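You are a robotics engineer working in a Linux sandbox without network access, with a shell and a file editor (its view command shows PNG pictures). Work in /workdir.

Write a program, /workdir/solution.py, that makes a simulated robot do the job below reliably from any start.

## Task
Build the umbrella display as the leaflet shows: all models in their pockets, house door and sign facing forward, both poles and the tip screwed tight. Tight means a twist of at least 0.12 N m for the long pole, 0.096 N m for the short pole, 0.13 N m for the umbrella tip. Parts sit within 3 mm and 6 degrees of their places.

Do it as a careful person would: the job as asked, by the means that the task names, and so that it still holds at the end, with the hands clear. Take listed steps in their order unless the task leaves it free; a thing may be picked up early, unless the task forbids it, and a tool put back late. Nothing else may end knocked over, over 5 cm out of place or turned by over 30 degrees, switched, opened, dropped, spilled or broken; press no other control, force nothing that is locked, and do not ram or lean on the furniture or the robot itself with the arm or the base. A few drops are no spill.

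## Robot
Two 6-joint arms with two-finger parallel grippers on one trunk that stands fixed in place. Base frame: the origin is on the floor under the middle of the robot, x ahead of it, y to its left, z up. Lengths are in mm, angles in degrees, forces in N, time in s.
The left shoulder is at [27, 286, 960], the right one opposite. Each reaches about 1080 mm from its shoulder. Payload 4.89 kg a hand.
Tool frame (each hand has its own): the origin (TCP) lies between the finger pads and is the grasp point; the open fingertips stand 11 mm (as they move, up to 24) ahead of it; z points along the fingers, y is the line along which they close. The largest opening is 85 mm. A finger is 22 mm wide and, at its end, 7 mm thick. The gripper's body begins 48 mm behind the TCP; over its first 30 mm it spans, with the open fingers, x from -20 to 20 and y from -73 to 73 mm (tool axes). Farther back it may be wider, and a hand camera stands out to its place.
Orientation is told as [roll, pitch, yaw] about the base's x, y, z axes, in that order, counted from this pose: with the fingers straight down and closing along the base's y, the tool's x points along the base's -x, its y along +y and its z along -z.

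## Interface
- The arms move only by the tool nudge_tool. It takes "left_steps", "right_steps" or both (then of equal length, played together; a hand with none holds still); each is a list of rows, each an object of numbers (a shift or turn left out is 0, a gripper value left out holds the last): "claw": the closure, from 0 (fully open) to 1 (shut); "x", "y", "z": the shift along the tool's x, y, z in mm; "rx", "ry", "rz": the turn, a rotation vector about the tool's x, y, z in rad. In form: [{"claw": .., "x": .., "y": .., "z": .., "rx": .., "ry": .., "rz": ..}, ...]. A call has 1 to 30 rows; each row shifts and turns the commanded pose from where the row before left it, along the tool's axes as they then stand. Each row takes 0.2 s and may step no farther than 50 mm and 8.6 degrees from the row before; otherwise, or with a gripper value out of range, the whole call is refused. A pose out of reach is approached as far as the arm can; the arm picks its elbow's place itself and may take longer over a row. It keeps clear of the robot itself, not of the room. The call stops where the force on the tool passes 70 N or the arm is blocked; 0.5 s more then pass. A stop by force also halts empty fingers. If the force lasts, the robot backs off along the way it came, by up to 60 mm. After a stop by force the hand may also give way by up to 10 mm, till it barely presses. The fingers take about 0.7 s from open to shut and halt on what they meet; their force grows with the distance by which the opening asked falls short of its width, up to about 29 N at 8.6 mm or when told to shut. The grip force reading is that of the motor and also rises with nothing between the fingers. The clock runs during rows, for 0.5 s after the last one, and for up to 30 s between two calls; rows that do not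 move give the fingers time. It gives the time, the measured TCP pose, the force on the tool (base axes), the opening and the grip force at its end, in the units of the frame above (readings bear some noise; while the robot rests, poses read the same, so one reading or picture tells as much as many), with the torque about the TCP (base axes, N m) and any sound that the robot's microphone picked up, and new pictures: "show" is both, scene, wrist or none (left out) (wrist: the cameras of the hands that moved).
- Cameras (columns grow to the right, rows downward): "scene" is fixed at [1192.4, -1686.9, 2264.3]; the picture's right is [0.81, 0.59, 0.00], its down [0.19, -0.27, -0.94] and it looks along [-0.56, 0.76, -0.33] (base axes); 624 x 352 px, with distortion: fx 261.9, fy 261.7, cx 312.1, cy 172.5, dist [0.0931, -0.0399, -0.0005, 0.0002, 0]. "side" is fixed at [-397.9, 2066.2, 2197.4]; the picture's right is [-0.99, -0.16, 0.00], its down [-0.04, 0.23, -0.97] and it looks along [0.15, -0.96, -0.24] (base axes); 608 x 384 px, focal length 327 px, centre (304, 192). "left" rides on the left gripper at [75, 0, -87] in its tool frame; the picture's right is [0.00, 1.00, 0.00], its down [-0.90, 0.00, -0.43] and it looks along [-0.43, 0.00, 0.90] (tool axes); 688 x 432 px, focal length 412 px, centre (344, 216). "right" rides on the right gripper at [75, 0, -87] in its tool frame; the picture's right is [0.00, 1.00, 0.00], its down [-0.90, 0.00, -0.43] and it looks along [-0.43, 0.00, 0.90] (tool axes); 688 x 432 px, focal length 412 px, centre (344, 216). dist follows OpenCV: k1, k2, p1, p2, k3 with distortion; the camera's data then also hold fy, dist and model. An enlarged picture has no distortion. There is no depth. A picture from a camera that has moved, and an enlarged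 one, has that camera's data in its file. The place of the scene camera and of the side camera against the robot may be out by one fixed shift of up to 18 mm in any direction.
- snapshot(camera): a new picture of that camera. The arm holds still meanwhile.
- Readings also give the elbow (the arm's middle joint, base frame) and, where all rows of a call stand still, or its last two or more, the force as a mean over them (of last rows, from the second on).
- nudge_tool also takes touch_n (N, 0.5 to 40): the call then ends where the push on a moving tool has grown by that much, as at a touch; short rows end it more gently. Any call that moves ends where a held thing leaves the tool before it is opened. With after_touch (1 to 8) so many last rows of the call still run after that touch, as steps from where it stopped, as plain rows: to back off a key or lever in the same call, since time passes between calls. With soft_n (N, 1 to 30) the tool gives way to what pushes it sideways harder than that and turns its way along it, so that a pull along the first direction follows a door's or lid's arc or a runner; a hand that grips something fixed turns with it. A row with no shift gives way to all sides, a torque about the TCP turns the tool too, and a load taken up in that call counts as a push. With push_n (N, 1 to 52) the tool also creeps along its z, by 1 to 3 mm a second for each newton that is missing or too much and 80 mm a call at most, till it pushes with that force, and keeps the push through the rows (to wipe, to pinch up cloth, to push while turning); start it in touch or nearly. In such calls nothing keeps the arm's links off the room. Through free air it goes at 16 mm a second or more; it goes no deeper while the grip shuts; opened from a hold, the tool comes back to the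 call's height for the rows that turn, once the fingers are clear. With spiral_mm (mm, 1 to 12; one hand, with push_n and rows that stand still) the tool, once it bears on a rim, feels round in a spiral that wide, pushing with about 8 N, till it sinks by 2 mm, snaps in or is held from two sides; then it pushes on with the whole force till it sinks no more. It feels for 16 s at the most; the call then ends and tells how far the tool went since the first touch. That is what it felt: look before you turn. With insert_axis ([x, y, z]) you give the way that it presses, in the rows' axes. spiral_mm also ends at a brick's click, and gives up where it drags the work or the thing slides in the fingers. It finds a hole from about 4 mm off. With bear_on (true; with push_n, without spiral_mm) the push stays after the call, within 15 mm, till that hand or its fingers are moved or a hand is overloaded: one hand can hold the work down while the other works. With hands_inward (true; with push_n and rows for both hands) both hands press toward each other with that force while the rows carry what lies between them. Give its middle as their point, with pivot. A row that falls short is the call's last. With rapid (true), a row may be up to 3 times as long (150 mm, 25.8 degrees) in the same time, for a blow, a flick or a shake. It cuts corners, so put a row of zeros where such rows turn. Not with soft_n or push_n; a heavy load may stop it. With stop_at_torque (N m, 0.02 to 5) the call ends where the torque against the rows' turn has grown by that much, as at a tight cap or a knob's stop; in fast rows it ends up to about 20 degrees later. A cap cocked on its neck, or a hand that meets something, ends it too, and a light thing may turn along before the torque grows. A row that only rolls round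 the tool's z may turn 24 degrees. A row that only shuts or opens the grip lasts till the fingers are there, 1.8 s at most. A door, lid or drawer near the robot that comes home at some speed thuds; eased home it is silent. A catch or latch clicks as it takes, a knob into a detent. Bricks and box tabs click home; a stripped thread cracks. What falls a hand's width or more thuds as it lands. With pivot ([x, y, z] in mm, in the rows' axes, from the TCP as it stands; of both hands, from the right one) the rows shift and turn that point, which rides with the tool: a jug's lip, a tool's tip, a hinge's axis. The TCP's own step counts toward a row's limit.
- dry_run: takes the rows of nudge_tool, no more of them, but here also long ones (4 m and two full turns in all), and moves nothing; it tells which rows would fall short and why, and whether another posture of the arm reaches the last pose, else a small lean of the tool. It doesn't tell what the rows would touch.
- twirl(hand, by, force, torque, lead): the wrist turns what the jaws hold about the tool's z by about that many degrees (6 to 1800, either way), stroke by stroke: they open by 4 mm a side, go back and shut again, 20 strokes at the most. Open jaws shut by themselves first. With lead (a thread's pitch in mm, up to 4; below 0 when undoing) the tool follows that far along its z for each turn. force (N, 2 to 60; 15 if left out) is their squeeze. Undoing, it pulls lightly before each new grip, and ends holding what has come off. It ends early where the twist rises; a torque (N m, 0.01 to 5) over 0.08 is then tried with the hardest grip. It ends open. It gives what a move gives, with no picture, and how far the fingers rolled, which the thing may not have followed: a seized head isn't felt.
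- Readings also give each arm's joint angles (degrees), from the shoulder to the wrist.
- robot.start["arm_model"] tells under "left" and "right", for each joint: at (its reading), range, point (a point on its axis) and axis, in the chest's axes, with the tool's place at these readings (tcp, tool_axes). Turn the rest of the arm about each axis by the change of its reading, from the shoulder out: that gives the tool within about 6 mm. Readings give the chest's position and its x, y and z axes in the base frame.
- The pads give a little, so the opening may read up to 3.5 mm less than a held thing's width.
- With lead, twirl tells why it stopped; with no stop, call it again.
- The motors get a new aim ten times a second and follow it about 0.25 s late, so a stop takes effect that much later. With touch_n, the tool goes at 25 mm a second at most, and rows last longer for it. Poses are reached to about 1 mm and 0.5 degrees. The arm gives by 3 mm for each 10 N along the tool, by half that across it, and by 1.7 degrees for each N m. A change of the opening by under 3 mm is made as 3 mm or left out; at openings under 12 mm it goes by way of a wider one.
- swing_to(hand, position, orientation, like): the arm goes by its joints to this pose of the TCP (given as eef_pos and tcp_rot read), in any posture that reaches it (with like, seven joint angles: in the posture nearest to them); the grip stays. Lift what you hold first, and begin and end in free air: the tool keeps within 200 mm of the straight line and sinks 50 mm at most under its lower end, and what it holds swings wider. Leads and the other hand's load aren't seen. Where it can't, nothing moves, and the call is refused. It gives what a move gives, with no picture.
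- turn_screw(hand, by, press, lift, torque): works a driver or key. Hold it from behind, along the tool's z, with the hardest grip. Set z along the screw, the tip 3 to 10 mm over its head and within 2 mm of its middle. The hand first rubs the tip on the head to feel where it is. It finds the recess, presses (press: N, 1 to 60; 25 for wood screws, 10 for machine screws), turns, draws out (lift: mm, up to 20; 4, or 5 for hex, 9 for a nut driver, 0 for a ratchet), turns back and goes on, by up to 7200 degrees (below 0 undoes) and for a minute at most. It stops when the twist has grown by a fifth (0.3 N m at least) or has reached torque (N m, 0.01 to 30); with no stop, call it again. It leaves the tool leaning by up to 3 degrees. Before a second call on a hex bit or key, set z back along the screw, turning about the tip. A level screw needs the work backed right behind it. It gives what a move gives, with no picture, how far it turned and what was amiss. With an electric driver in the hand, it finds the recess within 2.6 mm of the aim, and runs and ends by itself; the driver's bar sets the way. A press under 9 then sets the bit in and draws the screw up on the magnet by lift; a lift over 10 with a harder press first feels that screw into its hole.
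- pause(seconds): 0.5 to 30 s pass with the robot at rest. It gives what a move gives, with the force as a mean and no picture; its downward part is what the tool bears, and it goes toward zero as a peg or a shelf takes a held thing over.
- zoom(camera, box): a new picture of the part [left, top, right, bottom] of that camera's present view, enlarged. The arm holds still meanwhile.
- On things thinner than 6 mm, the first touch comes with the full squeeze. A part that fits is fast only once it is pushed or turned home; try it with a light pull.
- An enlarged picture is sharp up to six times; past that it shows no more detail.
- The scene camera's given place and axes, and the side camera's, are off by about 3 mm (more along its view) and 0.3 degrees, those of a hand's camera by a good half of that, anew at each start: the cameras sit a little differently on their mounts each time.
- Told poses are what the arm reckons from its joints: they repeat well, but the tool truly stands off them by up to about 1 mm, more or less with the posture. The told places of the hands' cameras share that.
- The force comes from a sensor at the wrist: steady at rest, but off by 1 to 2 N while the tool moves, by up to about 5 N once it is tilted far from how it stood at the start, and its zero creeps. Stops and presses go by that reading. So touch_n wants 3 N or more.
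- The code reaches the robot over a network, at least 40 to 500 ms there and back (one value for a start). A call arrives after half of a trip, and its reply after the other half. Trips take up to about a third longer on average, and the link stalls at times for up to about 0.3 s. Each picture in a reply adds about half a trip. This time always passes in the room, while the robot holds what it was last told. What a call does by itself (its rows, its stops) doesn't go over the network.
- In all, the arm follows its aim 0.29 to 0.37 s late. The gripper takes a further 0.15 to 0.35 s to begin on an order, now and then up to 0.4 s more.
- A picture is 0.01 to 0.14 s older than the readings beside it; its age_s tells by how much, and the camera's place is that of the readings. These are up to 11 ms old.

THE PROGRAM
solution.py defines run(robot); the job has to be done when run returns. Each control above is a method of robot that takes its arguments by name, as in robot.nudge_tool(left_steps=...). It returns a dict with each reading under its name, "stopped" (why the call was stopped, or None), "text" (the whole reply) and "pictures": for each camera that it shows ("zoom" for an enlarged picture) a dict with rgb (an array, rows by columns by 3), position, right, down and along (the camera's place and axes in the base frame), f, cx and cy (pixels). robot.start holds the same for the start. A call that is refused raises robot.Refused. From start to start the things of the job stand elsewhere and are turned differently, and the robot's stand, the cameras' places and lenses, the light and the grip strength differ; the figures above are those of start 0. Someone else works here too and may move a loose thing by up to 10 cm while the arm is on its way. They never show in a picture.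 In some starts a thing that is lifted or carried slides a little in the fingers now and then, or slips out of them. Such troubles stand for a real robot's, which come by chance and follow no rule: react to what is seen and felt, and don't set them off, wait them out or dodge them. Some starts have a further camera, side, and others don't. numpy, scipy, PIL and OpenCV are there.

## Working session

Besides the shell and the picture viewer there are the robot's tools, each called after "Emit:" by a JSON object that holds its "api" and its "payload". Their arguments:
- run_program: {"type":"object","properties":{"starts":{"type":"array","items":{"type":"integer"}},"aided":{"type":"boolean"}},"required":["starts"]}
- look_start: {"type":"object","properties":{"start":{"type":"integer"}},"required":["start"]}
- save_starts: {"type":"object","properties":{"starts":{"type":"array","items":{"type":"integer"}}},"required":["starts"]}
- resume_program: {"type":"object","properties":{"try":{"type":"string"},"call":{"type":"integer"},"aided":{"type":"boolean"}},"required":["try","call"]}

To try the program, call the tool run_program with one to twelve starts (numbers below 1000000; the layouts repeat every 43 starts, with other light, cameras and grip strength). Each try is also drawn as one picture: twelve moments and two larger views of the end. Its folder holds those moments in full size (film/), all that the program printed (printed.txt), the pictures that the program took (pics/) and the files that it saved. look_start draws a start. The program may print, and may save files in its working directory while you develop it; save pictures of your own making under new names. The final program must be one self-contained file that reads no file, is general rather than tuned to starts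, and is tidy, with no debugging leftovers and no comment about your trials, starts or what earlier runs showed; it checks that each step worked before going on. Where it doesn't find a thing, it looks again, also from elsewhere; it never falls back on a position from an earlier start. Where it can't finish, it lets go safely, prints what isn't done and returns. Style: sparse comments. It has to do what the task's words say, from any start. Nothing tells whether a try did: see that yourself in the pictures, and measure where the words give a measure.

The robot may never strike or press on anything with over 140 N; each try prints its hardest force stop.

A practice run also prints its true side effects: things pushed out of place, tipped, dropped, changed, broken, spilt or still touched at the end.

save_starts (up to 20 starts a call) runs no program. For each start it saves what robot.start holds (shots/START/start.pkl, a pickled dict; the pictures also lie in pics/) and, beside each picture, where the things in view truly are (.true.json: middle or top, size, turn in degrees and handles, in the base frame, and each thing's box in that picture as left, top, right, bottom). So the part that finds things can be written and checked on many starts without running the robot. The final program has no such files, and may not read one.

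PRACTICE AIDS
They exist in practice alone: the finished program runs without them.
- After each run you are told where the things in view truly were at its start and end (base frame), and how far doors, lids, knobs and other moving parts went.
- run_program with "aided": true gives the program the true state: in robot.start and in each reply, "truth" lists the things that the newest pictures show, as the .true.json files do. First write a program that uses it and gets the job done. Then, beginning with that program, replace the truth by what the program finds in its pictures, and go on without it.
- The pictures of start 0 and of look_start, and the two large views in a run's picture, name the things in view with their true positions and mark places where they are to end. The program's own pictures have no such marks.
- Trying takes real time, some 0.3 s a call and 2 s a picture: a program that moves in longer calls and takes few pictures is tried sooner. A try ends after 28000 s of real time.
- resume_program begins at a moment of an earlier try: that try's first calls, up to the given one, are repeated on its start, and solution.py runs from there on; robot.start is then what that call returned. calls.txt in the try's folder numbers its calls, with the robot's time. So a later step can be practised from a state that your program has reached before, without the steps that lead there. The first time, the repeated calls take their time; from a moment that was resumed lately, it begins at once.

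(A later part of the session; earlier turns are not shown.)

```bash
cd /workdir && cat src/d_arm.py src/e_plan.py
```

```text
# ---------------------------------------------------------------- arms

UPPER_ARM, FOREARM, SIDE_STEP, WRIST_LINK, HAND_LENGTH = 425.0, 392.2, 133.5, 100.0, 242.0
FELL_SHORT = 'the arm fell short'


class Arm:
    def __init__(self, robot, hand):
        self.robot, self.hand = robot, hand
        self.side = 1 if hand == 'left' else -1
        self.root = np.add(robot.start['chest position'], robot.start['arm_model'][hand]['point'][0])
        self.read(robot.start)
        self.aim = self.at.copy()
        self.lens_fix = np.eye(4)
        self.table_colour, self.calibrated = None, False
        self.load, self.hold, self.hold_view, self.grip_width = None, None, None, 0

    def read(self, reply):
        self.reply = reply
        rot = Rotation.from_euler('xyz', reply[self.hand + '_tcp_rot'], degrees=True).as_matrix()
        self.at = pose(reply[self.hand + '_eef_pos'], rot) @ DOWN
        self.width = reply[self.hand + '_grip_width']
        self.force = np.array(reply[self.hand + '_wrist_force'], float)
        return reply

    def joints(self, T, roll_limit=2.9):
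        """Azimuth, shoulder, elbow, wrist pitch, wrist lean and roll for a tool pose; None out of reach."""
        z = T[:3, 2]
        w = T[:3, 3] - HAND_LENGTH * z - self.root
        radius = math.hypot(w[0], w[1])
        if radius < 230:
            return None
        azimuth = math.atan2(w[1], w[0]) + self.side * math.asin(SIDE_STEP / radius)
        out = np.array([math.cos(azimuth), math.sin(azimuth), 0])
        lean = math.asin(np.clip(z[1] * out[0] - z[0] * out[1], -1, 1))
        pitch = math.atan2(-z @ out, -z[2])
        link = out * math.cos(pitch) - UP * math.sin(pitch)
        w = w - WRIST_LINK * link
        far, high = w @ out, w[2]
        c = (far ** 2 + high ** 2 - UPPER_ARM ** 2 - FOREARM ** 2) / (2 * UPPER_ARM * FOREARM)
        if not -0.8 < c < 0.95 or abs(lean) > 1.1 or not -1.75 < pitch < 1.1:
            return None
        elbow = math.acos(c)
        shoulder = math.atan2(far, high) - math.atan2(FOREARM * math.sin(elbow), UPPER_ARM + FOREARM * c)
        roll = math.atan2(-T[:3, 1] @ link, -T[:3, 0] @ link)
        return np.array([azimuth, shoulder, elbow, pitch, lean, roll]) if abs(roll) < roll_limit else None

    def chain(self, q):
        """Frames at the elbow, the two wrist joints and the TCP."""
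        azimuth, shoulder, elbow, pitch, lean, roll = np.degrees(q)
        A = pose(self.root) @ turn('z', azimuth) @ turn('y', shoulder) @ shift(z=UPPER_ARM) @ turn('y', elbow)
        B = A @ shift(0, -self.side * SIDE_STEP, FOREARM) @ turn('y', pitch - shoulder - elbow)
        C = B @ shift(WRIST_LINK) @ turn('x', lean) @ turn('z', roll) @ DOWN
        return A, B, C, C @ shift(z=HAND_LENGTH)

    def links(self, q):
        """Points along the middle of the forearm and the wrist."""
        A, B, C, _ = self.chain(q)
        return np.vstack([apply(A, [(0, 0, FOREARM * k) for k in (0.5, 0.75, 1)]), B[:3, 3], apply(C, [(0, 0, 0), (0, 0, 45)])])

    def arc(self, A, B, step):
        """Poses on the way from A to B by the joints, which never winds the wrist past its stop."""
        qa, qb = self.joints(A, 4), self.joints(B, 4)
        if qa is None or qb is None:
            return None
        probe = [self.chain(qa + (qb - qa) * i / 6)[3] for i in range(7)]
        n = max(1, *(math.ceil(6.3 * max(gap(a, b) / step, angle(a, b) / 7.5)) for a, b in zip(probe, probe[1:])))
        return [self.chain(qa + (qb - qa) * i / n)[3] for i in range(1, n)] + [B]

    def nudge(self, rows, **options):
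        return self.read(self.robot.nudge_tool(**{self.hand + '_steps': rows}, **options))

    def resync(self):
        """Takes up the commanded pose again after a move that ended elsewhere."""
        self.aim = pose(self.at[:3, 3], (self.aim if angle(self.at, self.aim) < 0.8 else self.at)[:3, :3])

    def follow(self, way, rest=1, **options):
        """Runs through the poses; returns why it was stopped, or None."""
        poses = []
        for T in way:
            poses += between(poses[-1] if poses else self.aim, T, 48, 8.4)
        poses += [poses[-1]] * rest
        for i in range(0, len(poses), 30):
            rows, start = [], self.aim
            for T in poses[i:i + 30]:
                rows.append(dict(zip(('x', 'y', 'z', 'rx', 'ry', 'rz'), map(float, untwist(inv(self.aim) @ T)))))
                self.aim = T
            stopped = self.nudge(rows, **options)['stopped']
            if gap(self.at, self.aim) > 5 + gap(start, self.aim) / 60 or angle(self.at, self.aim) > 2.5:
                stopped = stopped or FELL_SHORT
            if stopped or gap(self.at, self.aim) > 2 and gap(start, self.aim) > 20:
                self.resync()
            if stopped:
                return stopped
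        return None

    def line(self, T, step=25, **options):
        return self.follow(between(self.aim, T, step), **options)

    def toward(self, T, step=25, **options):
        """Moves by what still parts the measured pose from T."""
        return self.line(T @ inv(self.at) @ self.aim, step, **options)

    def settle(self, T, point=(0, 0, 0)):
        """Brings a point that rides with the tool as near to its place under T as the arm's coarse steps allow."""
        for tolerance in (0.3, 0.3, 0.4, 0.5, 0.6, 0.7):
            miss, turned = apply(T, point) - apply(self.at, point), angle(self.at, T) > 0.55
            if norm(miss[:2]) < tolerance and abs(miss[2]) < 0.7 and not turned:
                return
            stopped = self.toward(T, 5) if turned else self.line(pose(miss * (1 if norm(miss) > 2 else 0.7)) @ self.aim, 5)
            if stopped:
                raise Trouble(stopped)

    def press(self, force, spiral):
        """Pushes straight down, feeling round for the way in."""
        self.nudge([{}] * 3, push_n=force, spiral_mm=spiral, insert_axis=[float(v) for v in -self.at[2, :3]])
        self.resync()

    def grip(self, width):
        self.nudge([{'claw': float(np.clip(1 - width / 85, 0, 1))}])


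# ---------------------------------------------------------------- planning

Plan = namedtuple('Plan', 'cost arm grip lying pick opening goal')
CROWDING = {12: 0, 7: 0.2, 4: 0.8, 2: 2.5, 1: 5}  # cost of working with that much clearance
HOVER = 45


def takes(part, T):
    """Cost, grip, the part's pose and the tool's pose for each way to take the part at T."""
    T = levelled(part, T)
    for grip in part.grips:
        if grip.axis is not None:
            spins = [0, 180]
        elif abs(T[2, 2]) > 0.85:
            spins = range(0, 360, 15)
        else:
            spins = [math.degrees(math.atan2(T[2, 1], T[2, 0])) + a for a in (0, 180)]
        for spin in spins:
            if grip.axis is None:
                lying, across = T, (T @ turn('z', spin))[:3, Y]
                if not part.period:
                    lying = T @ turn('z', spin)
            else:
                lying, across = T, T[:3, grip.axis] * (-1 if spin else 1)
            if abs(across[2]) > 0.4:
                continue
            down = across * across[2] - UP
            square = max((s * T[:3, k] for k in range(3) for s in (1, -1)), key=lambda v: v @ down)
            down = square if square @ down > 0.9 and abs(square @ across) < 0.01 else down / norm(down)
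            frame = pose(apply(T, grip.point), np.column_stack([np.cross(across, down), across, down]))
            for tilt, (rank, depth) in product(range(-60, 61, 15), enumerate(grip.depths)):
                for side in (0, 4, -4, 8, -8) if tilt or abs(T[2, 2]) < 0.85 else (0,):
                    pick = frame @ turn('y', tilt) @ shift(side, 0, depth - fingertip(grip.width))
                    yield grip.cost + (lean_of(pick) / 30) ** 2 + rank + (side / 5) ** 2, grip, lying, pick


def fits(part, hold, width):
    """Whether the shut fingers touch the part only with their pads."""
    points = apply(inv(hold), hand_points(round(width) + 3))
    points = points[norm(points - part.model.centre) < part.model.radius + 2]
    return all(((points @ s.normals.T + s.offsets).max(1) > 1).all() for s in part.model.solids)


def elbow_room(arm, room, T, width, opening):
    """The clearance of the hand at T, opened that far and free to shut; 0 if it can't get there from above."""
    q = arm.joints(T)
    if q is None or arm.joints(shift(z=HOVER) @ T) is None or not room.above(arm.links(q), 60, 62):
        return 0
    return room.clearance(apply(T @ shift(z=fingertip(width) - fingertip(opening)), hand_points(round(opening))))


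def placing(arm, room, part, hold, width, goals, roll=0):
    """The cheapest of the goal poses for a part held like this, with its cost."""
    options, best = [], (math.inf, None)
    for goal in goals:
        T = goal @ inv(hold)
        q = arm.joints(T) if -T[2, 2] > 0.2 else None
        if q is not None and arm.joints(shift(z=part.entry + 30) @ T) is not None:
            options.append(((lean_of(T) / 30) ** 2 + abs(q[5]) / 8 + abs(q[5] - roll) / 8 + q[4] ** 2 + max(q[3], 0), T, goal))
    for cost, T, goal in sorted(options, key=lambda o: o[0]):
        if cost >= best[0]:
            break
        cost += CROWDING.get(elbow_room(arm, room, T, width, min(width + 6, 85)), math.inf)
        if cost < best[0]:
            best = cost, goal
    return best


def plan_move(arms, room, part, T, goals):
    """The cheapest way for one hand to take the part at T and set it down at one of the goals."""
    best, fitting, placings = None, {}, {}
    for cost, grip, lying, pick in sorted(takes(part, T), key=lambda t: t[0]):
        if best and cost >= best.cost:
            break
        hold = inv(pick) @ lying
        key = (hold.round(2) + 0.0).tobytes()
        for arm in arms:
            q = arm.joints(pick)
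            if q is not None and key not in fitting:
                fitting[key] = fits(part, hold, grip.width)
            if q is None or not fitting[key]:
                continue
            if (arm, key) not in placings:
                placings[arm, key] = placing(arm, room, part, hold, grip.width, goals)
            total = cost + placings[arm, key][0] + abs(q[5]) / 8 + q[4] ** 2 + max(q[3], 0) + 1.5 * (arm.side < 0)
            for play in (7, 4, 2):
                if total + CROWDING[play] >= (best.cost if best else math.inf):
                    break
                opening = min(grip.width + 2 * play + 1, 85)
                clear = min(elbow_room(arm, room, pick, grip.width, opening), play + 5 * (play == 7))
                if clear and (not best or total + CROWDING[clear] < best.cost):
                    best = Plan(total + CROWDING[clear], arm, grip, lying, pick, opening, placings[arm, key][1])
    return best


def route(arm, room, goal):
    """Poses that take the hand and its load to the goal, as low as is safely clear; None if there are none."""
    points = hand_points(round(min(arm.width, 85)))[::3]
    if arm.load:
        points = np.vstack([points, apply(arm.hold, arm.load.skin)])

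    def raised(T, level):
        T = shift(z=max(level - T[2, 3], 0)) @ T
        inward = (arm.root - T[:3, 3]) * (1, 1, 0)
        return next((U for U in (pose(inward / norm(inward) * d) @ T for d in range(0, 150, 10)) if arm.joints(U, 4) is not None), T)

    def clear(T):
        q = arm.joints(T, 4)
        return q is not None and room.above(apply(T, points), 25, 18) and room.above(arm.links(q), 60, 75)

    lowest = min(arm.aim[2, 3], goal[2, 3])
    for level in np.arange(lowest if arm.load else max(lowest, TABLE + 125), 1250, 10 if arm.load else 20):
        A, B = raised(arm.aim, level), raised(goal, level)
        arc = arm.arc(A, B, 32 if arm.load else 46)
        if arc and clear(A) and all(map(clear, arc)):
            up, down = between(arm.aim, A, 25), between(B, goal, 20)
            return up * (gap(arm.aim, A) > 0.1) + arc + down * (gap(B, goal) > 0.1)
    return None


def vantages(arm, room, centre, stand_off, leans=(0, 20, 40)):
    """Lean and pose for each way in which the arm can look at the point."""
    outward = math.degrees(math.atan2(*(centre - arm.root)[1::-1]))
    for lean, yaw in product(leans, range(-150, 151, 15)):
        T = pose(centre) @ turn('z', outward) @ turn('y', -lean) @ turn('z', yaw) @ DOWN @ shift(22, 0, -stand_off)
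        q = arm.joints(T)
        if q is not None and room.above(apply(T, hand_points(85)[::3]), 25, 20) and room.above(arm.links(q), 60, 80):
            yield lean, T
```

```bash
cd /workdir && sed -n 1,330p src/f_job.py
```

```text
# ---------------------------------------------------------------- the job

LENS = np.array([75.0, 0, -87])
CANOPY_LEAD = 3.5  # degrees by which tightening the tip is allowed to drag the canopy round
ATTEMPTS = 16
PECKS = [(0, 0), (1.6, 0), (-1.6, 0), (0, 1.4), (0, -1.4), (3.2, 0), (-3.2, 0), (4.8, 0), (-4.8, 0)]


class Job:
    def __init__(self, robot):
        self.robot = robot
        self.arms = self.left, self.right = Arm(robot, 'left'), Arm(robot, 'right')
        self.base, self.board, self.parts = make_kit()
        self.base.fixed = True
        self.leaflet = make_leaflet()
        self.things = [self.base, self.leaflet, self.board, *self.parts]
        self.clutter = np.zeros(MAP_SIZE, bool)
        self.table_top = self.current = None
        self.rooms = {}

    def scene(self, *without):
        loads = [(arm.load.model, arm.at @ arm.hold) for arm in self.arms if arm.load and arm.load not in without]
        return [(t.model, t.pose) for t in self.things if t.pose is not None and t not in without] + loads

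    def room(self, *without):
        placed = [t for t in self.things if t.pose is not None and t not in without]
        key = tuple((t.name, t.pose.round(2).tobytes()) for t in placed)
        if key not in self.rooms:
            self.rooms = {key: Room([(t.model, t.pose) for t in placed], self.clutter)}
        return self.rooms[key]

    # ---- moving

    def travel(self, arm, goal):
        way = route(arm, self.room(), goal)
        if way is None:
            raise Trouble('no clear way for the %s hand' % arm.hand)
        stopped = arm.follow(way)
        if stopped:
            raise Trouble(stopped)

    def park(self, arm):
        home = shift(400, 620 * arm.side, 1100) @ turn('z', 25 * arm.side) @ DOWN
        if gap(arm.at, home) > 10:
            self.travel(arm, home)

    def go(self, arm, goal):
        self.park(self.right if arm is self.left else self.left)
        self.travel(arm, goal)

    def rise(self, arm, height=HOVER):
        reachable = [h for h in (height, height * 0.7, height * 0.4) if arm.joints(shift(z=h) @ arm.aim, 4) is not None]
        stopped = arm.line(shift(z=max(reachable, default=20)) @ arm.aim, 10)
        if stopped not in (None, FELL_SHORT):
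            raise Trouble(stopped)

    def let_go(self, arm):
        part = arm.load
        part.pose, arm.load = arm.at @ arm.hold, None
        arm.grip(arm.grip_width + 6)
        self.rise(arm)

    # ---- looking

    def snap(self, arm):
        return View(self.robot.snapshot(camera=arm.hand)['pictures'][arm.hand], arm)

    def look(self, arm, part=None):
        """A new view; things other than the part that it shows to have moved are found again."""
        view = self.snap(arm)
        self.track_base(view)
        for thing in [self.board, *self.parts]:
            if thing is part or thing.fixed or thing.pose is None:
                continue
            others = self.scene(thing)
            score, shown = agreement([view], thing.model, thing.pose, others)
            if shown > 0.6 and score < 0.15:
                score, T = search(thing, [view], others, self.hints(thing))
                if score > GOOD + 0.1:
                    thing.pose = T
        return view

    def hints(self, thing):
        poses = [] if thing.pose is None else [thing.pose]
        if thing is self.current:
            poses += self.seats(thing)[:1]
        if thing.pegged and self.board.pose is not None:
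            poses += [self.board.pose @ shift(x, 0, 10) for x in (-PEG_STEP, 0, PEG_STEP)]
        return poses

    def move_base(self, T):
        move = T @ inv(self.base.pose)
        for thing in self.things:
            if thing.fixed:
                thing.pose = twist(untwist(move @ thing.pose))

    def level_base(self, T):
        self.move_base(shift(*T[:2, 3], TABLE) @ turn('z', heading(T)))

    def fit_base(self, views, reaches=(4, 2, 1, 0.6), arm=None):
        """Fits the base and the stack on its stud to the views; returns how well each view bears that out."""
        stack = [t for t in self.things if t.fixed and (t is self.base or t.stacked)]
        self.level_base(self.base.pose)
        spread = (5, 5, 0.3, 0.1, 0.1, 3) if arm else (4, 4, 0.7, 0.2, 0.2, 3)
        move = align(views, [(t.model, t.pose) for t in stack], self.scene(*stack), self.base.pose, spread, reaches, arm)
        self.move_base(move @ self.base.pose)
        marks = [t for t in stack if t.model.radius > 80]
        seen = [[agreement([view], t.model, t.pose, self.scene(t)) for t in marks] for view in views]
        return [max((score for score, shown in row if shown > 0.2), default=None) for row in seen]

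    def track_base(self, view):
        """Follows the base, which stands loose, as far as the view shows it."""
        before = self.base.pose
        score, = self.fit_base([view])
        if score is not None and score < 0.3:
            found, T = search(self.base, [view], self.scene(*[t for t in self.things if t.fixed]))
            if found > 0.3:
                self.level_base(T)
                score, = self.fit_base([view])
        if score is None or score < 0.3:
            self.move_base(before)
        if score is not None and score < 0.15:
            raise BaseLost('the base is not where it was')

    def sweep(self, round_):
        """Views of the whole work top; later rounds look from other sides."""
        views = []
        stations = (320, 480, 640, 800) if round_ == 0 else (780, 620, 460)
        for x, (arm, y) in product(stations, ((self.left, 280), (self.right, -110))):
            yaw = (0, 100, -100)[round_ % 3]
            self.travel(arm, shift(x, y + 60 * arm.side * (round_ > 0), 1080) @ turn('z', yaw) @ DOWN)
            views.append(self.snap(arm))
        return views

    def calibrate(self, arm):
        """Finds how the camera truly sits on the hand, from views all round the base."""
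        for _ in range(3):
            options = list(vantages(arm, self.room(), self.base.pose[:3, 3] + (0, 0, BASE_TOP), 180, (0, 15, 30, 45)))
            chosen = [T for _, T in options[:1]]
            while 0 < len(chosen) < 6:
                chosen.append(max(options, key=lambda o: min(angle(o[1], T) + 2 * abs(o[0] - lean_of(T)) for T in chosen) - o[0])[1])
            views = []
            for T in sorted(chosen, key=lambda T: arm.joints(T)[5]):
                self.go(arm, T)
                views.append(self.snap(arm))
            before = arm.lens_fix
            scores = [s or 0 for s in self.fit_base(views, (8, 4, 2, 1, 0.6, 0.6), arm)]
            if len(scores) > 2 and min(scores) > 0.12 and np.median(scores) > 0.35:
                arm.calibrated = True
                return views
            arm.lens_fix = before
            self.find_base()
        raise Trouble('the camera could not be calibrated')

    def find_base(self):
        others = self.scene(*[t for t in self.things if t.fixed])
        for round_ in range(3):
            views = self.sweep(round_)
            for arm in self.arms:
                if arm.table_colour is None:
                    arm.table_colour = np.median([v.rgb[:300:4, ::4] for v in views if v.arm is arm], axis=(0, 1, 2))
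            score, T = search(self.base, views, others)
            if score > 0.25:
                if self.base.pose is None:
                    self.base.pose = T
                self.level_base(T)
                return views
        raise Trouble('the base was not found')

    def survey(self):
        views = self.find_base()
        own = [(self.base.model, self.base.pose)]
        for arm in self.arms:
            align([v for v in views if v.arm is arm], own, [], self.base.pose, (1, 1, 0.1, 0.1, 0.1, 0.3), (8, 4, 2, 1), arm)
        self.leaflet.pose = find_leaflet(views, self.base.pose, self.scene())
        for thing in sorted([self.board, *self.parts], key=lambda t: -t.model.radius):
            self.find(thing, views, 0.3)
        self.clutter, self.rooms = find_clutter(views, self.scene()), {}
        corners = np.vstack([apply(t.pose, t.model.corners) for t in self.things if t.pose is not None and t is not self.leaflet])
        self.table_top = cv2.convexHull((corners[:, 1::-1] - MAP_ORIGIN[::-1]).astype(np.int32))
        self.calibrate(self.left)

    def find(self, thing, views, least):
        """Searches the views for the thing; its pose is taken over if it scores more than least."""
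        others = self.scene(thing)

        def best(fallen):
            score, T = search(thing, views, others, self.hints(thing), fallen)
            if T is None:
                return score, T
            free, U = refine(thing, T, views, others, LEANING)
            return (free, U) if free > score + (-0.02 if len(views) == 2 else 0.1) else (score, T)

        results = [best(False)]
        if len(thing.rests) > 1 and (results[0][0] < 0.65 or thing.model.radius < 20):
            results.append(best(True))
        score, T = max(results, key=lambda r: r[0])
        if score > least:
            thing.pose = T
        return score

    def view_of(self, part, stand_off, earlier):
        """Takes a view of the part from the best side that the earlier views have not used."""
        centre = apply(part.pose, part.model.centre)
        targets = apply(part.pose, part.skin[::max(len(part.skin) // 50, 1)])
        others, options = self.scene(part), []
        for arm in self.arms:
            for lean, T in vantages(arm, self.room(), centre, stand_off):
                eye = apply(T, LENS)
                distances = norm(targets - eye)
                hidden = (cast(eye, (targets - eye) / distances[:, None], others)[0] < distances - 1).mean()
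                cost = lean / 15 + 6 * hidden + angle(T, arm.at) / 200 + gap(T, arm.at) / 600 + 1.5 * (arm is self.right)
                cost += sum(max(0, 3 - norm(eye - v.lens[:3, 3]) / 50) for v in earlier)
                if part.two_faced:
                    cost -= 6 * min(abs((centre - eye) @ part.pose[:3, Y]) / norm(centre - eye), 0.55)
                options.append((cost, arm, T))
        if not options:
            if stand_off > 350:
                raise Trouble('no camera gets a view of the %s' % part.name)
            return self.view_of(part, stand_off + 50, earlier)
        _, arm, T = min(options, key=lambda o: o[0])
        self.go(arm, T)
        if arm.width < 80:
            arm.grip(85)
        return self.look(arm, part)

    def inspect(self, part):
        """Looks till two near views agree on the part's pose, wherever it has got to."""
        near = 75 + part.model.radius * 0.8
        for round_ in range(4):
            views, seen, misses = [], [], 0
            while part.pose is not None and len(views) < 8 and misses < 4:
                stand_off, before = 260 if misses == 2 else near, part.pose
                views.append(self.view_of(part, stand_off, views[-3:]))
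                if len(seen) and self.find(part, [seen[-1], views[-1]], GOOD) > GOOD and self.sure(part, seen[-1], views[-1]):
                    return
                if self.find(part, views[-1:], 0.35) <= 0.35:
                    misses += 1
                elif gap(before, part.pose) > 60 or stand_off > near:
                    seen, misses = [], 0
                else:
                    seen.append(views[-1])
            part.pose = None
            if round_ < 3:
                self.find(part, self.sweep(round_), 0.3)
        raise Trouble('the %s was not found' % part.name)

    def sure(self, part, *views):
        others = self.scene(part)
        if min(agreement([view], part.model, part.pose, others)[0] for view in views) < 0.33:
            return False
        return not part.two_faced or facing(part, part.pose, views, others) > 35

    def fit_hold(self, arm, view, move, spread, reaches):
        """Agreement and hold that fit the view, from the present hold moved about the pads; z is up."""
        part, across = arm.load, view.tool[:3, Y]
        ahead = np.cross(across, UP) / norm(np.cross(across, UP))
        frame = pose(apply(view.tool, (0, 0, fingertip(arm.width) - 8)), np.column_stack([ahead, across, np.cross(ahead, across)]))
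        others, start = self.scene(part), frame @ move @ inv(frame) @ view.tool @ arm.hold
        T = align([view], [(part.model, start)], others, frame, spread, reaches) @ start
        if not part.period:
            T = T @ turn('z', -heading(inv(start) @ T))
        return agreement([view], part.model, T, others)[0], inv(view.tool) @ T

    def check_hold(self, arm):
        """Takes a new view and measures the load anew: sideways always, as the fingers have play, else if it has slid."""
        part, view = arm.load, self.look(arm)
        if abs(arm.width - arm.grip_width) > 3:
            raise Trouble('the %s has slipped from its grip' % part.name)
        still = stayed(arm.hold_view, view, part.model, arm.hold) > 0.6
        before = agreement([view], part.model, view.tool @ arm.hold, self.scene(part))[0]
        score, hold = self.fit_hold(arm, view, np.eye(4), (0.03, 1, 0.03, 0.4, 0.03, 0.03), (2, 1.2, 0.6, 0.6))
        if score > before - 0.03:
            arm.hold, before = hold, score
        if not still:
            moves = [shift(z=z) @ turn('y', a) for z, a in product((0, -4, -8, 4), (0, -7, 7))]
            trials = [self.fit_hold(arm, view, move, (0.12, 0.4, 3, 0.5, 2, 5), (4, 2, 1, 0.6, 0.6)) for move in moves]
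            score, hold = max(trials, key=lambda t: t[0] - gap(t[1], arm.hold) / 100 - angle(t[1], arm.hold) / 100)
            if score > max(before + 0.1 + angle(hold, arm.hold) / 100, 0.4):
                arm.hold, arm.hold_view = hold, view
            elif before < 0.08:
                raise Trouble('the %s is not seen in the hand' % part.name)
        return view

    def stud_shift(self, view):
        """How far the view shows the topmost pole beside its place in the stack."""
        for pole in reversed(self.parts):
            if pole.fixed and pole.torque:
                spread = (0.5, 0.5, 0.1, 0.01, 0.01, 0.01)
                return align([view], [(pole.model, pole.pose)], self.scene(pole), pole.pose, spread, (1.2, 0.8, 0.6))
        return np.eye(4)

    # ---- handling

    def seats(self, part):
        """The poses in which the part may be let go on the base; a thread holds it above its seat."""
        seat = self.base.pose @ part.seat @ shift(z=THREAD_RUN if part.torque else 0)
        return [seat @ turn('z', yaw + CANOPY_LEAD * (part.name == 'canopy')) for yaw in range(0, 360, part.period or 10)]

    def offset(self, part, T):
        """How far T is beside and above the part's seat, how far it leans and how far it is turned."""
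        E = inv(self.base.pose @ part.seat) @ T
        spin = (heading(E) + part.period / 2) % part.period - part.period / 2 if part.period else 0
        return norm(E[:2, 3]), E[2, 3], math.degrees(math.acos(min(E[2, 2], 1))), abs(spin)

    def is_home(self, part):
        beside, above, lean, spin = self.offset(part, part.pose)
        return beside < 2.3 and -3 < above < 2 and lean < 4 and spin < 5.5

    def is_on_thread(self, part):
        beside, above, lean, _ = self.offset(part, part.pose)
        return part.torque and beside < 2.5 and -2 < above < THREAD_RUN + 2.2 and lean < 12

    def stopovers(self, part, rests, count):
        """Poses on free table, handy for both arms."""
        free = np.zeros(MAP_SIZE, np.uint8)
        cv2.fillConvexPoly(free, self.table_top, 1)
        room = cv2.distanceTransform((self.room(part).heights[1] <= TABLE).astype(np.uint8), cv2.DIST_L2, 5)
        reach = norm(part.model.corners - part.model.centre).max()
        x, y = np.mgrid[:MAP_SIZE[0], :MAP_SIZE[1]] + MAP_ORIGIN[:, None, None]
        cost = np.hypot(x - 520, y - 60) / 8 + np.maximum(reach + 55 - room, 0)
        cost[(cv2.distanceTransform(free, cv2.DIST_L2, 5) < 0.6 * reach + 5) | (room < reach + 6)] = np.inf
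        goals = []
        for _ in range(count):
            cell = np.unravel_index(cost.argmin(), cost.shape)
            if np.isfinite(cost[cell]):
                for rest, yaw in product(rests, range(0, 360, 30)):
                    middle = apply(rest, part.model.centre)
```

```bash
cd /workdir && sed -n 331,700p src/f_job.py; cat dev/debug.py; cat build.sh brief.sh show.sh
```

```text
                    goals.append(shift(x[cell], y[cell], TABLE) @ turn('z', yaw) @ shift(-middle[0], -middle[1]) @ rest)
                cost[np.hypot(x - x[cell], y - y[cell]) < 70] = np.inf
        return goals

    def plan_stopover(self, part):
        """A move to where the part can be taken better: upright if possible, else one turn nearer to that."""
        room, upright = self.room(part), self.stopovers(part, part.rests[:1] + part.rocks, 2)
        plan = part.name != 'tip' and plan_move(self.arms, room, part, part.pose, upright)
        goals = self.stopovers(part, part.rests[1:], 1)
        while not plan and goals:
            plan = plan_move(self.arms, room, part, part.pose, goals)
            if plan is None:
                break
            if not any(plan_move(self.arms, room, part, plan.goal, onward) for onward in (self.seats(part), upright)):
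                goals, plan = [G for G in goals if G is not plan.goal], None
        return plan

    def choose(self, part):
        """The next move for the part, and whether it leads straight to its place."""
        plan = plan_move(self.arms, self.room(part), part, part.pose, self.seats(part))
        if plan and plan.cost < (6 if part.rocks else 12):
            return plan, True
        detour = self.plan_stopover(part)
        if plan and not (detour and detour.cost + 3 <= plan.cost):
            return plan, True
        if not detour:
            raise Trouble('no hand can take the %s' % part.name)
        return detour, False

    def transfer(self, part):
        plan, direct = self.choose(part)
        if direct and not plan.arm.calibrated:
            self.calibrate(plan.arm)
            return
        self.take(part, plan)
        if direct:
            self.insert(plan.arm, part)
        else:
            self.set_down(plan.arm, [plan.goal])

    def follow_up(self, part, pick, views):
        """The pick pose put right by new views of the part."""
        score, T = refine(part, part.pose, views, self.scene(part), (3, 3, 0.4, 0.5, 0.5, 4))
        if score < 0.3 or gap(T, part.pose) > 6:
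            raise Trouble('the %s has moved' % part.name)
        move = T @ inv(part.pose)
        centre = apply(part.pose, part.model.centre)
        part.pose = T
        return pose(apply(move, centre)) @ turn('z', heading(move)) @ pose(-centre) @ pick

    def take(self, part, plan):
        arm, pick, part.pose = plan.arm, plan.pick, plan.lying
        ideal = inv(pick) @ part.pose
        top = apply(part.pose, part.model.corners)[:, 2].max()
        height = max(top + 8 - (pick @ shift(z=fingertip(plan.grip.width)))[2, 3], 30)
        self.go(arm, shift(z=min(height, HOVER)) @ pick)
        arm.grip(plan.opening)
        pick = self.follow_up(part, pick, [self.look(arm, part)])
        arm.toward(shift(z=arm.at[2, 3] - pick[2, 3]) @ pick, 5)
        if arm.toward(pick, 4, touch_n=6):
            if arm.at[2, 3] - pick[2, 3] > 2:
                raise Trouble('the fingers met something on the way to the %s' % part.name)
            pick = shift(z=arm.at[2, 3] + 1 - pick[2, 3]) @ pick
        view = self.look(arm, part)
        better = self.follow_up(part, pick, [view])
        arm.settle(shift(*(better - pick)[:2, 3]) @ pick)
        arm.grip(0)
        if not -4.5 < arm.width - plan.grip.width < 3:
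            arm.grip(plan.opening)
            raise Trouble('the fingers did not shut on the %s as they should' % part.name)
        slip = untwist(inv(arm.at) @ levelled(part, part.pose) @ inv(ideal)) * (1, 0, 1, 0, 1, 0)
        arm.load, arm.hold, arm.grip_width, part.pose = part, twist(slip) @ ideal, arm.width, None
        arm.hold_view = self.snap(arm)
        arm.hold = self.fit_hold(arm, arm.hold_view, np.eye(4), (1, 0.8, 0.12, 0.2, 0.3, 1), (2.5, 1.5, 0.8, 0.6))[1]
        self.rise(arm, 30)

    def lower(self, arm, depth, force=4, step=1.2):
        """Lowers the hand by that much or to a touch; returns whether it touched."""
        return arm.line(shift(z=-depth) @ arm.aim, step, touch_n=force)

    def ease(self, arm, free):
        """Gives way to what pushes on the hand, but for a light bearing."""
        for _ in range(4):
            push = arm.force - free
            push[2] = max(push[2] - 2, 0)
            if norm(push) < 2:
                return
            arm.line(pose(push * (0.17, 0.17, 0.22)) @ arm.aim, 1)

    def is_caught(self, arm, free):
        """Whether the load is held from both sides, as by a stud in its bore."""
        middle, pushes = arm.aim, []
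        for side in (1, -1):
            arm.line(middle @ shift(y=2 * side), 1, rest=3)
            pushes.append((free - arm.force) @ middle[:3, Y] * side)
        arm.line(middle, 1)
        print('   wiggle', np.round(pushes, 1))
        return min(pushes) > 1 and sum(pushes) > 3.5

    def bring(self, arm, goals, height):
        """Brings the load over the best of the goals and measures it there; returns that goal's index."""
        part = arm.load
        for _ in range(3):
            roll = arm.joints(arm.aim, 4)
            options = goals()
            goal = placing(arm, self.room(), part, arm.hold, arm.grip_width, options, 0 if roll is None else roll[5])[1]
            if goal is None:
                raise Trouble('the %s can not be set down as it is held' % part.name)
            index = next(i for i, G in enumerate(options) if G is goal)
            over = shift(z=height) @ goal @ inv(arm.hold)
            self.go(arm, self.beside(arm, over) if part.name == 'canopy' and height > 40 else over)
            self.check_hold(arm)
            now = shift(z=height) @ goals()[index] @ inv(arm.hold)
            if gap(now, over) < 5 and angle(now, over) < 3:
                if gap(arm.at, now) > 20:
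                    self.travel(arm, now)
                return index
        raise Trouble('the %s keeps moving' % part.name)

    def beside(self, arm, T):
        """A pose near T from which the camera sees the base past a wide load."""
        options = [T @ shift(y=side) for side in (150, -150)]
        options = [U for U in options if arm.joints(U) is not None and route(arm, self.room(), U)
                   and self.room().above(apply(U @ arm.hold, arm.load.skin), 25, 10)]
        return min(options, key=lambda U: gap(U, arm.at), default=T)

    def set_down(self, arm, goals):
        goal = goals[self.bring(arm, lambda: goals, 25)]
        free = arm.force
        if not arm.toward(shift(z=5) @ goal @ inv(arm.hold), 4, touch_n=5):
            self.lower(arm, 12)
        self.ease(arm, free)
        self.let_go(arm)

    def insert(self, arm, part):
        """Sets the load into its place, feeling along the line of sight, where one camera is least sure."""
        index = self.bring(arm, lambda: self.seats(part), part.entry + 22)

        def over(height):
            return shift(z=height) @ self.seats(part)[index] @ inv(arm.hold)

        arm.toward(over(part.entry + 20), 5)
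        sight = (apply(over(0), arm.hold[:3, 3]) - apply(over(0), LENS)) * (1, 1, 0)
        for along, across in PECKS:
            aside = pose((sight * along + np.cross(UP, sight) * across) / norm(sight))
            if arm.toward(aside @ over(part.entry + 7), 3, touch_n=5):
                raise Trouble('the %s met something above its place' % part.name)
            view = self.check_hold(arm)
            if part.torque:
                aside = aside @ self.stud_shift(view)
            arm.settle(aside @ over(part.entry + 3), arm.hold[:3, 3])
            free = arm.force
            if self.sink(arm, part, lambda: arm.at[2, 3] - over(0)[2, 3], free):
                self.ease(arm, free)
                if part.stacked and part.period:
                    self.true_up(arm, self.seats(part)[index])
                self.let_go(arm)
                return
            arm.line(shift(z=over(part.entry + 6)[2, 3] - arm.at[2, 3]) @ arm.aim, 3)
        raise Trouble('the %s does not go in' % part.name)

    def sink(self, arm, part, short, free):
        """Lowers the load from just above its place; returns whether it went in."""
        if part.torque:
            self.lower(arm, short() + 5, 3, 0.5)
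            self.ease(arm, free)
            print('   short %.1f' % short(), arm.force - free)
            return self.is_caught(arm, free)
        self.lower(arm, short() + 6)
        print('   short %.1f' % short(), arm.force - free)
        if short() > 2:
            self.lower(arm, short() + 4, 9)
            self.ease(arm, free)
            print('   short %.1f' % short(), arm.force - free)
        if 2 < short() < part.entry - 4:
            arm.press(8, 2)
            self.ease(arm, free)
            print('   short %.1f' % short(), arm.force - free)
        return short() < 2 or part.entry - short() > 7

    def true_up(self, arm, goal):
        """Turns the load about its stud to face as the goal does."""
        self.check_hold(arm)
        T = arm.at @ arm.hold
        error = heading(inv(T) @ goal)
        if abs(error) > 1.2:
            arm.toward(T @ turn('z', error) @ inv(arm.hold))

    def screw(self, part):
        """Takes hold of a part that stands on its thread, from straight above, and tightens it."""
        grip, room = part.grips[0], self.room(part)
        above = max(self.offset(part, part.pose)[1], 0)
        reach = shift(z=above - THREAD_RUN + grip.point[2] - grip.depths[0] + fingertip(grip.width)) @ DOWN
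        for arm in self.arms:
            goal = placing(arm, room, part, inv(reach), grip.width + 6, self.seats(part))[1]
            if goal is not None:
                break
        else:
            raise Trouble('no hand reaches over the %s' % part.name)
        spot = inv(self.base.pose) @ goal @ reach
        self.go(arm, shift(z=HOVER) @ goal @ reach)
        arm.grip(grip.width + 14)
        self.look(arm, part)
        arm.toward(shift(z=HOVER - 2) @ self.base.pose @ spot, 5)
        if arm.toward(self.base.pose @ spot, 4, touch_n=5):
            raise Trouble('the fingers met something beside the %s' % part.name)
        arm.settle(self.base.pose @ spot)
        arm.grip(0)
        if abs(arm.width - grip.width) > 4:
            arm.grip(grip.width + 14)
            raise Trouble('the fingers did not find the %s' % part.name)
        self.turn_home(arm, part)

    def turn_home(self, arm, part):
        for _ in range(2):
            reply = arm.read(self.robot.twirl(hand=arm.hand, by=1020, force=15, torque=part.torque, lead=PITCH))
            arm.aim = arm.at.copy()
            part.tight = 'torque asked for' in reply['text']
            if part.tight or reply['stopped']:
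                break
        part.pose = self.base.pose @ part.seat
        arm.grip(part.grips[0].width + 14)
        self.rise(arm)

    def recover(self):
        """Gets the hands free and clear after a trouble."""
        for arm in self.arms:
            arm.resync()
            if arm.load and arm.width < arm.grip_width - 8:
                part, arm.load = arm.load, None
                part.pose = arm.at @ arm.hold
                if gap(part.pose, self.seats(part)[0]) > 15:
                    part.pose = shift(*part.pose[:2, 3], support(part.pose[:3, 3], self.scene(part)))
            if arm.at[2, 3] < 1000:
                self.rise(arm)
            if arm.load:
                arm.grip_width = arm.width
                self.set_down(arm, self.stopovers(arm.load, arm.load.rests, 2))

    def advance(self, part):
        """Looks at the part and takes the next step that it needs."""
        self.inspect(part)
        if self.is_home(part) and (part.tight or not part.torque):
            part.fixed = True
            if part.stacked:
                seat = self.base.pose @ part.seat
                part.pose = seat @ turn('z', heading(inv(seat) @ part.pose))
        elif self.is_on_thread(part):
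            self.screw(part)
        else:
            part.tight = False
            self.transfer(part)

    def install(self, part):
        self.current, trouble, patience = part, None, ATTEMPTS
        while patience > 0 and not part.fixed:
            patience -= 1
            try:
                if trouble:
                    self.recover()
                if isinstance(trouble, BaseLost):
                    self.find_base()
                trouble = None
                self.advance(part)
            except (Trouble, self.robot.Refused) as why:
                print('%s: %s' % (part.name, why))
                trouble = why
                patience -= 5 * (part.pose is None and not any(arm.load for arm in self.arms))
        if trouble:
            self.recover()
        return part.fixed

    def review(self):
        """Looks at the display from three sides; a part not seen in its place no longer counts as done."""
        views = []
        for _ in range(3):
            views.append(self.view_of(self.base, 200, views))
        for part in self.parts:
            if part.fixed:
                score, shown = agreement(views, part.model, part.pose, self.scene(part))
                print('   review', part.name, '%.2f %.1f' % (score, shown))
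                part.fixed = shown < 0.5 or score > 0.2

    def build(self):
        """The leaflet's steps in order; the models are checked once more before the canopy covers them."""
        self.survey()
        *open_steps, canopy, tip = self.parts
        for round_ in range(2):
            for part in open_steps:
                if not self.install(part) and part.stacked:
                    return
            if round_ == 0:
                self.review()
        if self.install(canopy) and self.install(tip):
            self.review()

    def retire(self):
        self.recover()
        for arm in self.arms:
            self.park(arm)


def run(robot):
    job = Job(robot)
    for step in (job.build, job.retire):
        try:
            step()
        except (Trouble, robot.Refused) as why:
            print('Stopped:', why)
    missing = [part.name for part in job.parts if not part.fixed]
    print('Not done: ' + ', '.join(missing) if missing else 'The display is built.')


# ================= DEBUG (dev builds only)
import time as _time, pickle as _pickle, os as _os
np.set_printoptions(precision=2, suppress=True, linewidth=200)
_D = dict(n=0, truth={}, job=None, clock=0, calls=0)
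_NAME = {'base': 'display base', 'house': 'display house', 'boat': 'display boat', 'sign': 'display sign', 'car': 'display car', 'canopy': 'umbrella canopy', 'tip': 'umbrella tip'}
_print = print
def print(*a):
    if _D.get('replay') or str(a[0]).startswith(('Not done', 'The display', 'Stopped')): _print(*a)
    if not _D.get('replay'):
        with open('log.txt', 'a') as f: _print(*a, file=f)
def _p(*a): print('[%3d]' % _D['calls'], *a)
def _tw(T): return np.r_[T[:3, 3], np.degrees(untwist(T)[3:])].round(2)
def _err(t):
    x = _D['truth'].get(_NAME.get(t.name, t.name))
    if not x or t.pose is None: return ''
    return 'err %s yaw %.0f tilt %.0f/%s' % ((apply(t.pose, t.model.centre) - x['centre']).round(1), (heading(t.pose) - x['yaw'] + t.period / 2) % t.period - t.period / 2 if t.period else 0, lean_of(t.pose), x['tilt'])
def _rec(k, kw, out):
    if _D.get('replay'): return
    o = dict(out); o['pictures'] = {c: {a: b for a, b in p.items() if a != 'rgb'} for c, p in out.get('pictures', {}).items()}
    with open('replies.pkl', 'ab') as f: _pickle.dump((k, kw, o), f)
class _Robot:
    def __init__(s, r): s.r = r; s.start = r.start; s.Refused = r.Refused
    def __getattr__(s, k):
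        def f(**kw):
            out = getattr(s.r, k)(**kw); _D['calls'] += 1; _D['clock'] = out.get('clock', _D['clock'])
            for t in out.get('truth', []): _D['truth'][t['name']] = t
            _rec(k, kw, out)
            if k == 'twirl' or 'push_n' in kw: _p('   ', k, {a: b for a, b in kw.items() if 'steps' not in a and a != 'insert_axis'}, 'TIGHT' if 'torque asked' in out['text'] else '', [(a, out[a]) for a in out if 'rolled' in a or 'went' in a], out.get('left_eef_pos'))
            elif out.get('stopped') and 'as much as was asked' not in out['stopped']: _p('    stopped:', out['stopped'][:150], out.get('left_eef_pos'), out.get('left_wrist_force'))
            for a in out:
                if 'sound' in a or 'heard' in a: _p('    sound', out[a])
            return out
        return f
def _wrap(cls, name, after=None, before=None):
    f = getattr(cls, name)
    def g(self, *a, **k):
        if before: before(self, *a, **k)
        r = f(self, *a, **k)
        if after: after(self, r, *a, **k)
        return r
    setattr(cls, name, g)
def _overlay(job, view, *a):
    _D['job'] = job; _D['view'] = view
    im = view.rgb[:, :, ::-1].copy(); sc = job.scene()
    for i, own in enumerate(sc):
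        if own[0] is job.leaflet.model: continue
        p = outline(view, [own], sc[:i] + sc[i + 1:])[0]
        if len(p): im[view.index(view.project(p))] = (255, 0, 255)
    cv2.imwrite('o%03d.jpg' % _D['calls'], im[::-1, ::-1])
_wrap(Job, 'look', lambda j, v, *a: _overlay(j, v))
_wrap(Job, 'survey', lambda j, r: _p('survey', [(t.name, _err(t) if t.pose is not None else None) for t in j.things if t.pose is None or norm(apply(t.pose, t.model.centre) - _D['truth'].get(_NAME.get(t.name, t.name), dict(centre=apply(t.pose, t.model.centre)))['centre']) > 8]))
_wrap(Job, 'calibrate', lambda j, r, arm: _p('calibrated', arm.hand, _tw(arm.lens_fix), _tw(j.base.pose)))
_wrap(Job, 'find', lambda j, r, t, v, least: j.table_top is not None and _p('  find%d' % len(v), '%.2f' % r, v[-1].arm.hand[0], None if t.pose is None else t.pose[:3, 3].round(1), 'off', None if t.pose is None else np.round(j.offset(t, t.pose), 1), _err(t)))
_wrap(Job, 'take', lambda j, r, p, pl, *a: _p('  took', p.name, 'width', pl.arm.width), lambda j, p, pl, *a: _p('  plan', p.name, pl.arm.hand, 'cost %.1f' % pl.cost, 'grip', pl.grip.axis, pl.grip.width, 'open', pl.opening, 'lean %.0f/%.0f' % (lean_of(pl.pick), lean_of(pl.goal @ inv(pl.lying) @ pl.pick)), 'goal', pl.goal[:3, 3]))
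def _hold(j, r, arm):
    v = _D['view']; _overlay(j, v); x = _D['truth'].get(_NAME.get(arm.load.name, arm.load.name))
    err = apply(inv(v.tool), [apply(v.tool @ arm.hold, arm.load.model.centre), x['centre']]) if x else np.zeros((2, 3))
    _p('  hold', 'stayed %.2f' % stayed(_D['ref'], v, arm.load.model, _D['hold']), 'same %.1f' % (arm.hold - _D['hold'])[1, 3] if arm.hold_view is _D['ref'] else _tw(arm.hold @ inv(_D['hold']))[3:].round(1).tolist() + [round(gap(arm.hold, _D['hold']), 1)], 'q %.2f' % agreement([v], arm.load.model, v.tool @ arm.hold, j.scene(arm.load))[0], 'est-true', (err[0] - err[1]).round(1), 'tilt %.0f/%s' % (lean_of(v.tool @ arm.hold), x and x['tilt']), 'off', _tw(inv(j.base.pose @ arm.load.seat) @ arm.at @ arm.hold)[:3].round(1))
    _D['holds'].append((_D['refcall'] if _D['ref'] is _D.get('ref0') else _D['refcall'], _D['calls'], arm.load.name, _D['hold'], arm.hold, [(t.name, t.pose) for t in j.things if t.pose is not None]))
    if arm.hold_view is not _D['ref']: _D['refcall'] = _D['calls']
    if not _D.get('replay'): _pickle.dump(_D['holds'], open('holds.pkl', 'wb'))
_D['holds'] = []
_wrap(Job, 'check_hold', _hold, lambda j, arm: _D.update(hold=arm.hold, ref=arm.hold_view))
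_wrap(Job, 'fit_hold', lambda j, r, arm, view, *a: view is arm.hold_view and _D.update(refcall=_D['calls']))
_wrap(Job, 'install', lambda j, r, p: _p('INSTALLED' if r else 'FAILED', p.name, 'cpu %.0f' % _time.process_time()), lambda j, p: _p('==', p.name))
_run = run
def run(robot):
    for t in robot.start.get('truth', []): _D['truth'][t['name']] = t
    _rec('start', {}, robot.start)
    _run(_Robot(robot))
#!/bin/bash
# build.sh [dev files...]
cd /workdir
cat src/a_head.py src/b_shapes.py src/b_things.py src/c_vision.py src/c_world.py src/d_arm.py src/e_plan.py src/f_job.py "$@" > solution.py
python -m py_compile solution.py
#!/bin/bash
# only the unusual lines of runs
for r in "$@"; do echo "#### $r"; ./show.sh $r | grep -v 'find[12] 0.[5-9].* l \|hold stayed \(0.[6-9]\|1\).* same\|took\|INSTALLED\| short -\| short [01]\.\|review\|== \|calibrated left\|survey \[\]\|twirl\|wiggle \[[2-9].* [2-9]\|plan .* left cost [01]\.\|short 9.[0-9]\|short 1[89]\|spiral_mm.*-1[08]\.\|display is built' | cut -c1-150; done
#!/bin/bash
f=$1/log.txt; [ -f $f ] || f=$1/printed.txt
grep -v 'changed by as much' $f | sed -e 's/  */ /g' -e 's/\[ /[/g' -e 's/ \]/]/g' -e 's/ [0-9]*s\]/]/' -e "s/'hand': //; s/'force': 15, //; s/, 'lead': 1.25//; s/the \(left\|right\) tool went since the first touch/went/; s/nudge_tool {'push_n': 8, /{/" | cut -c1-200
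```

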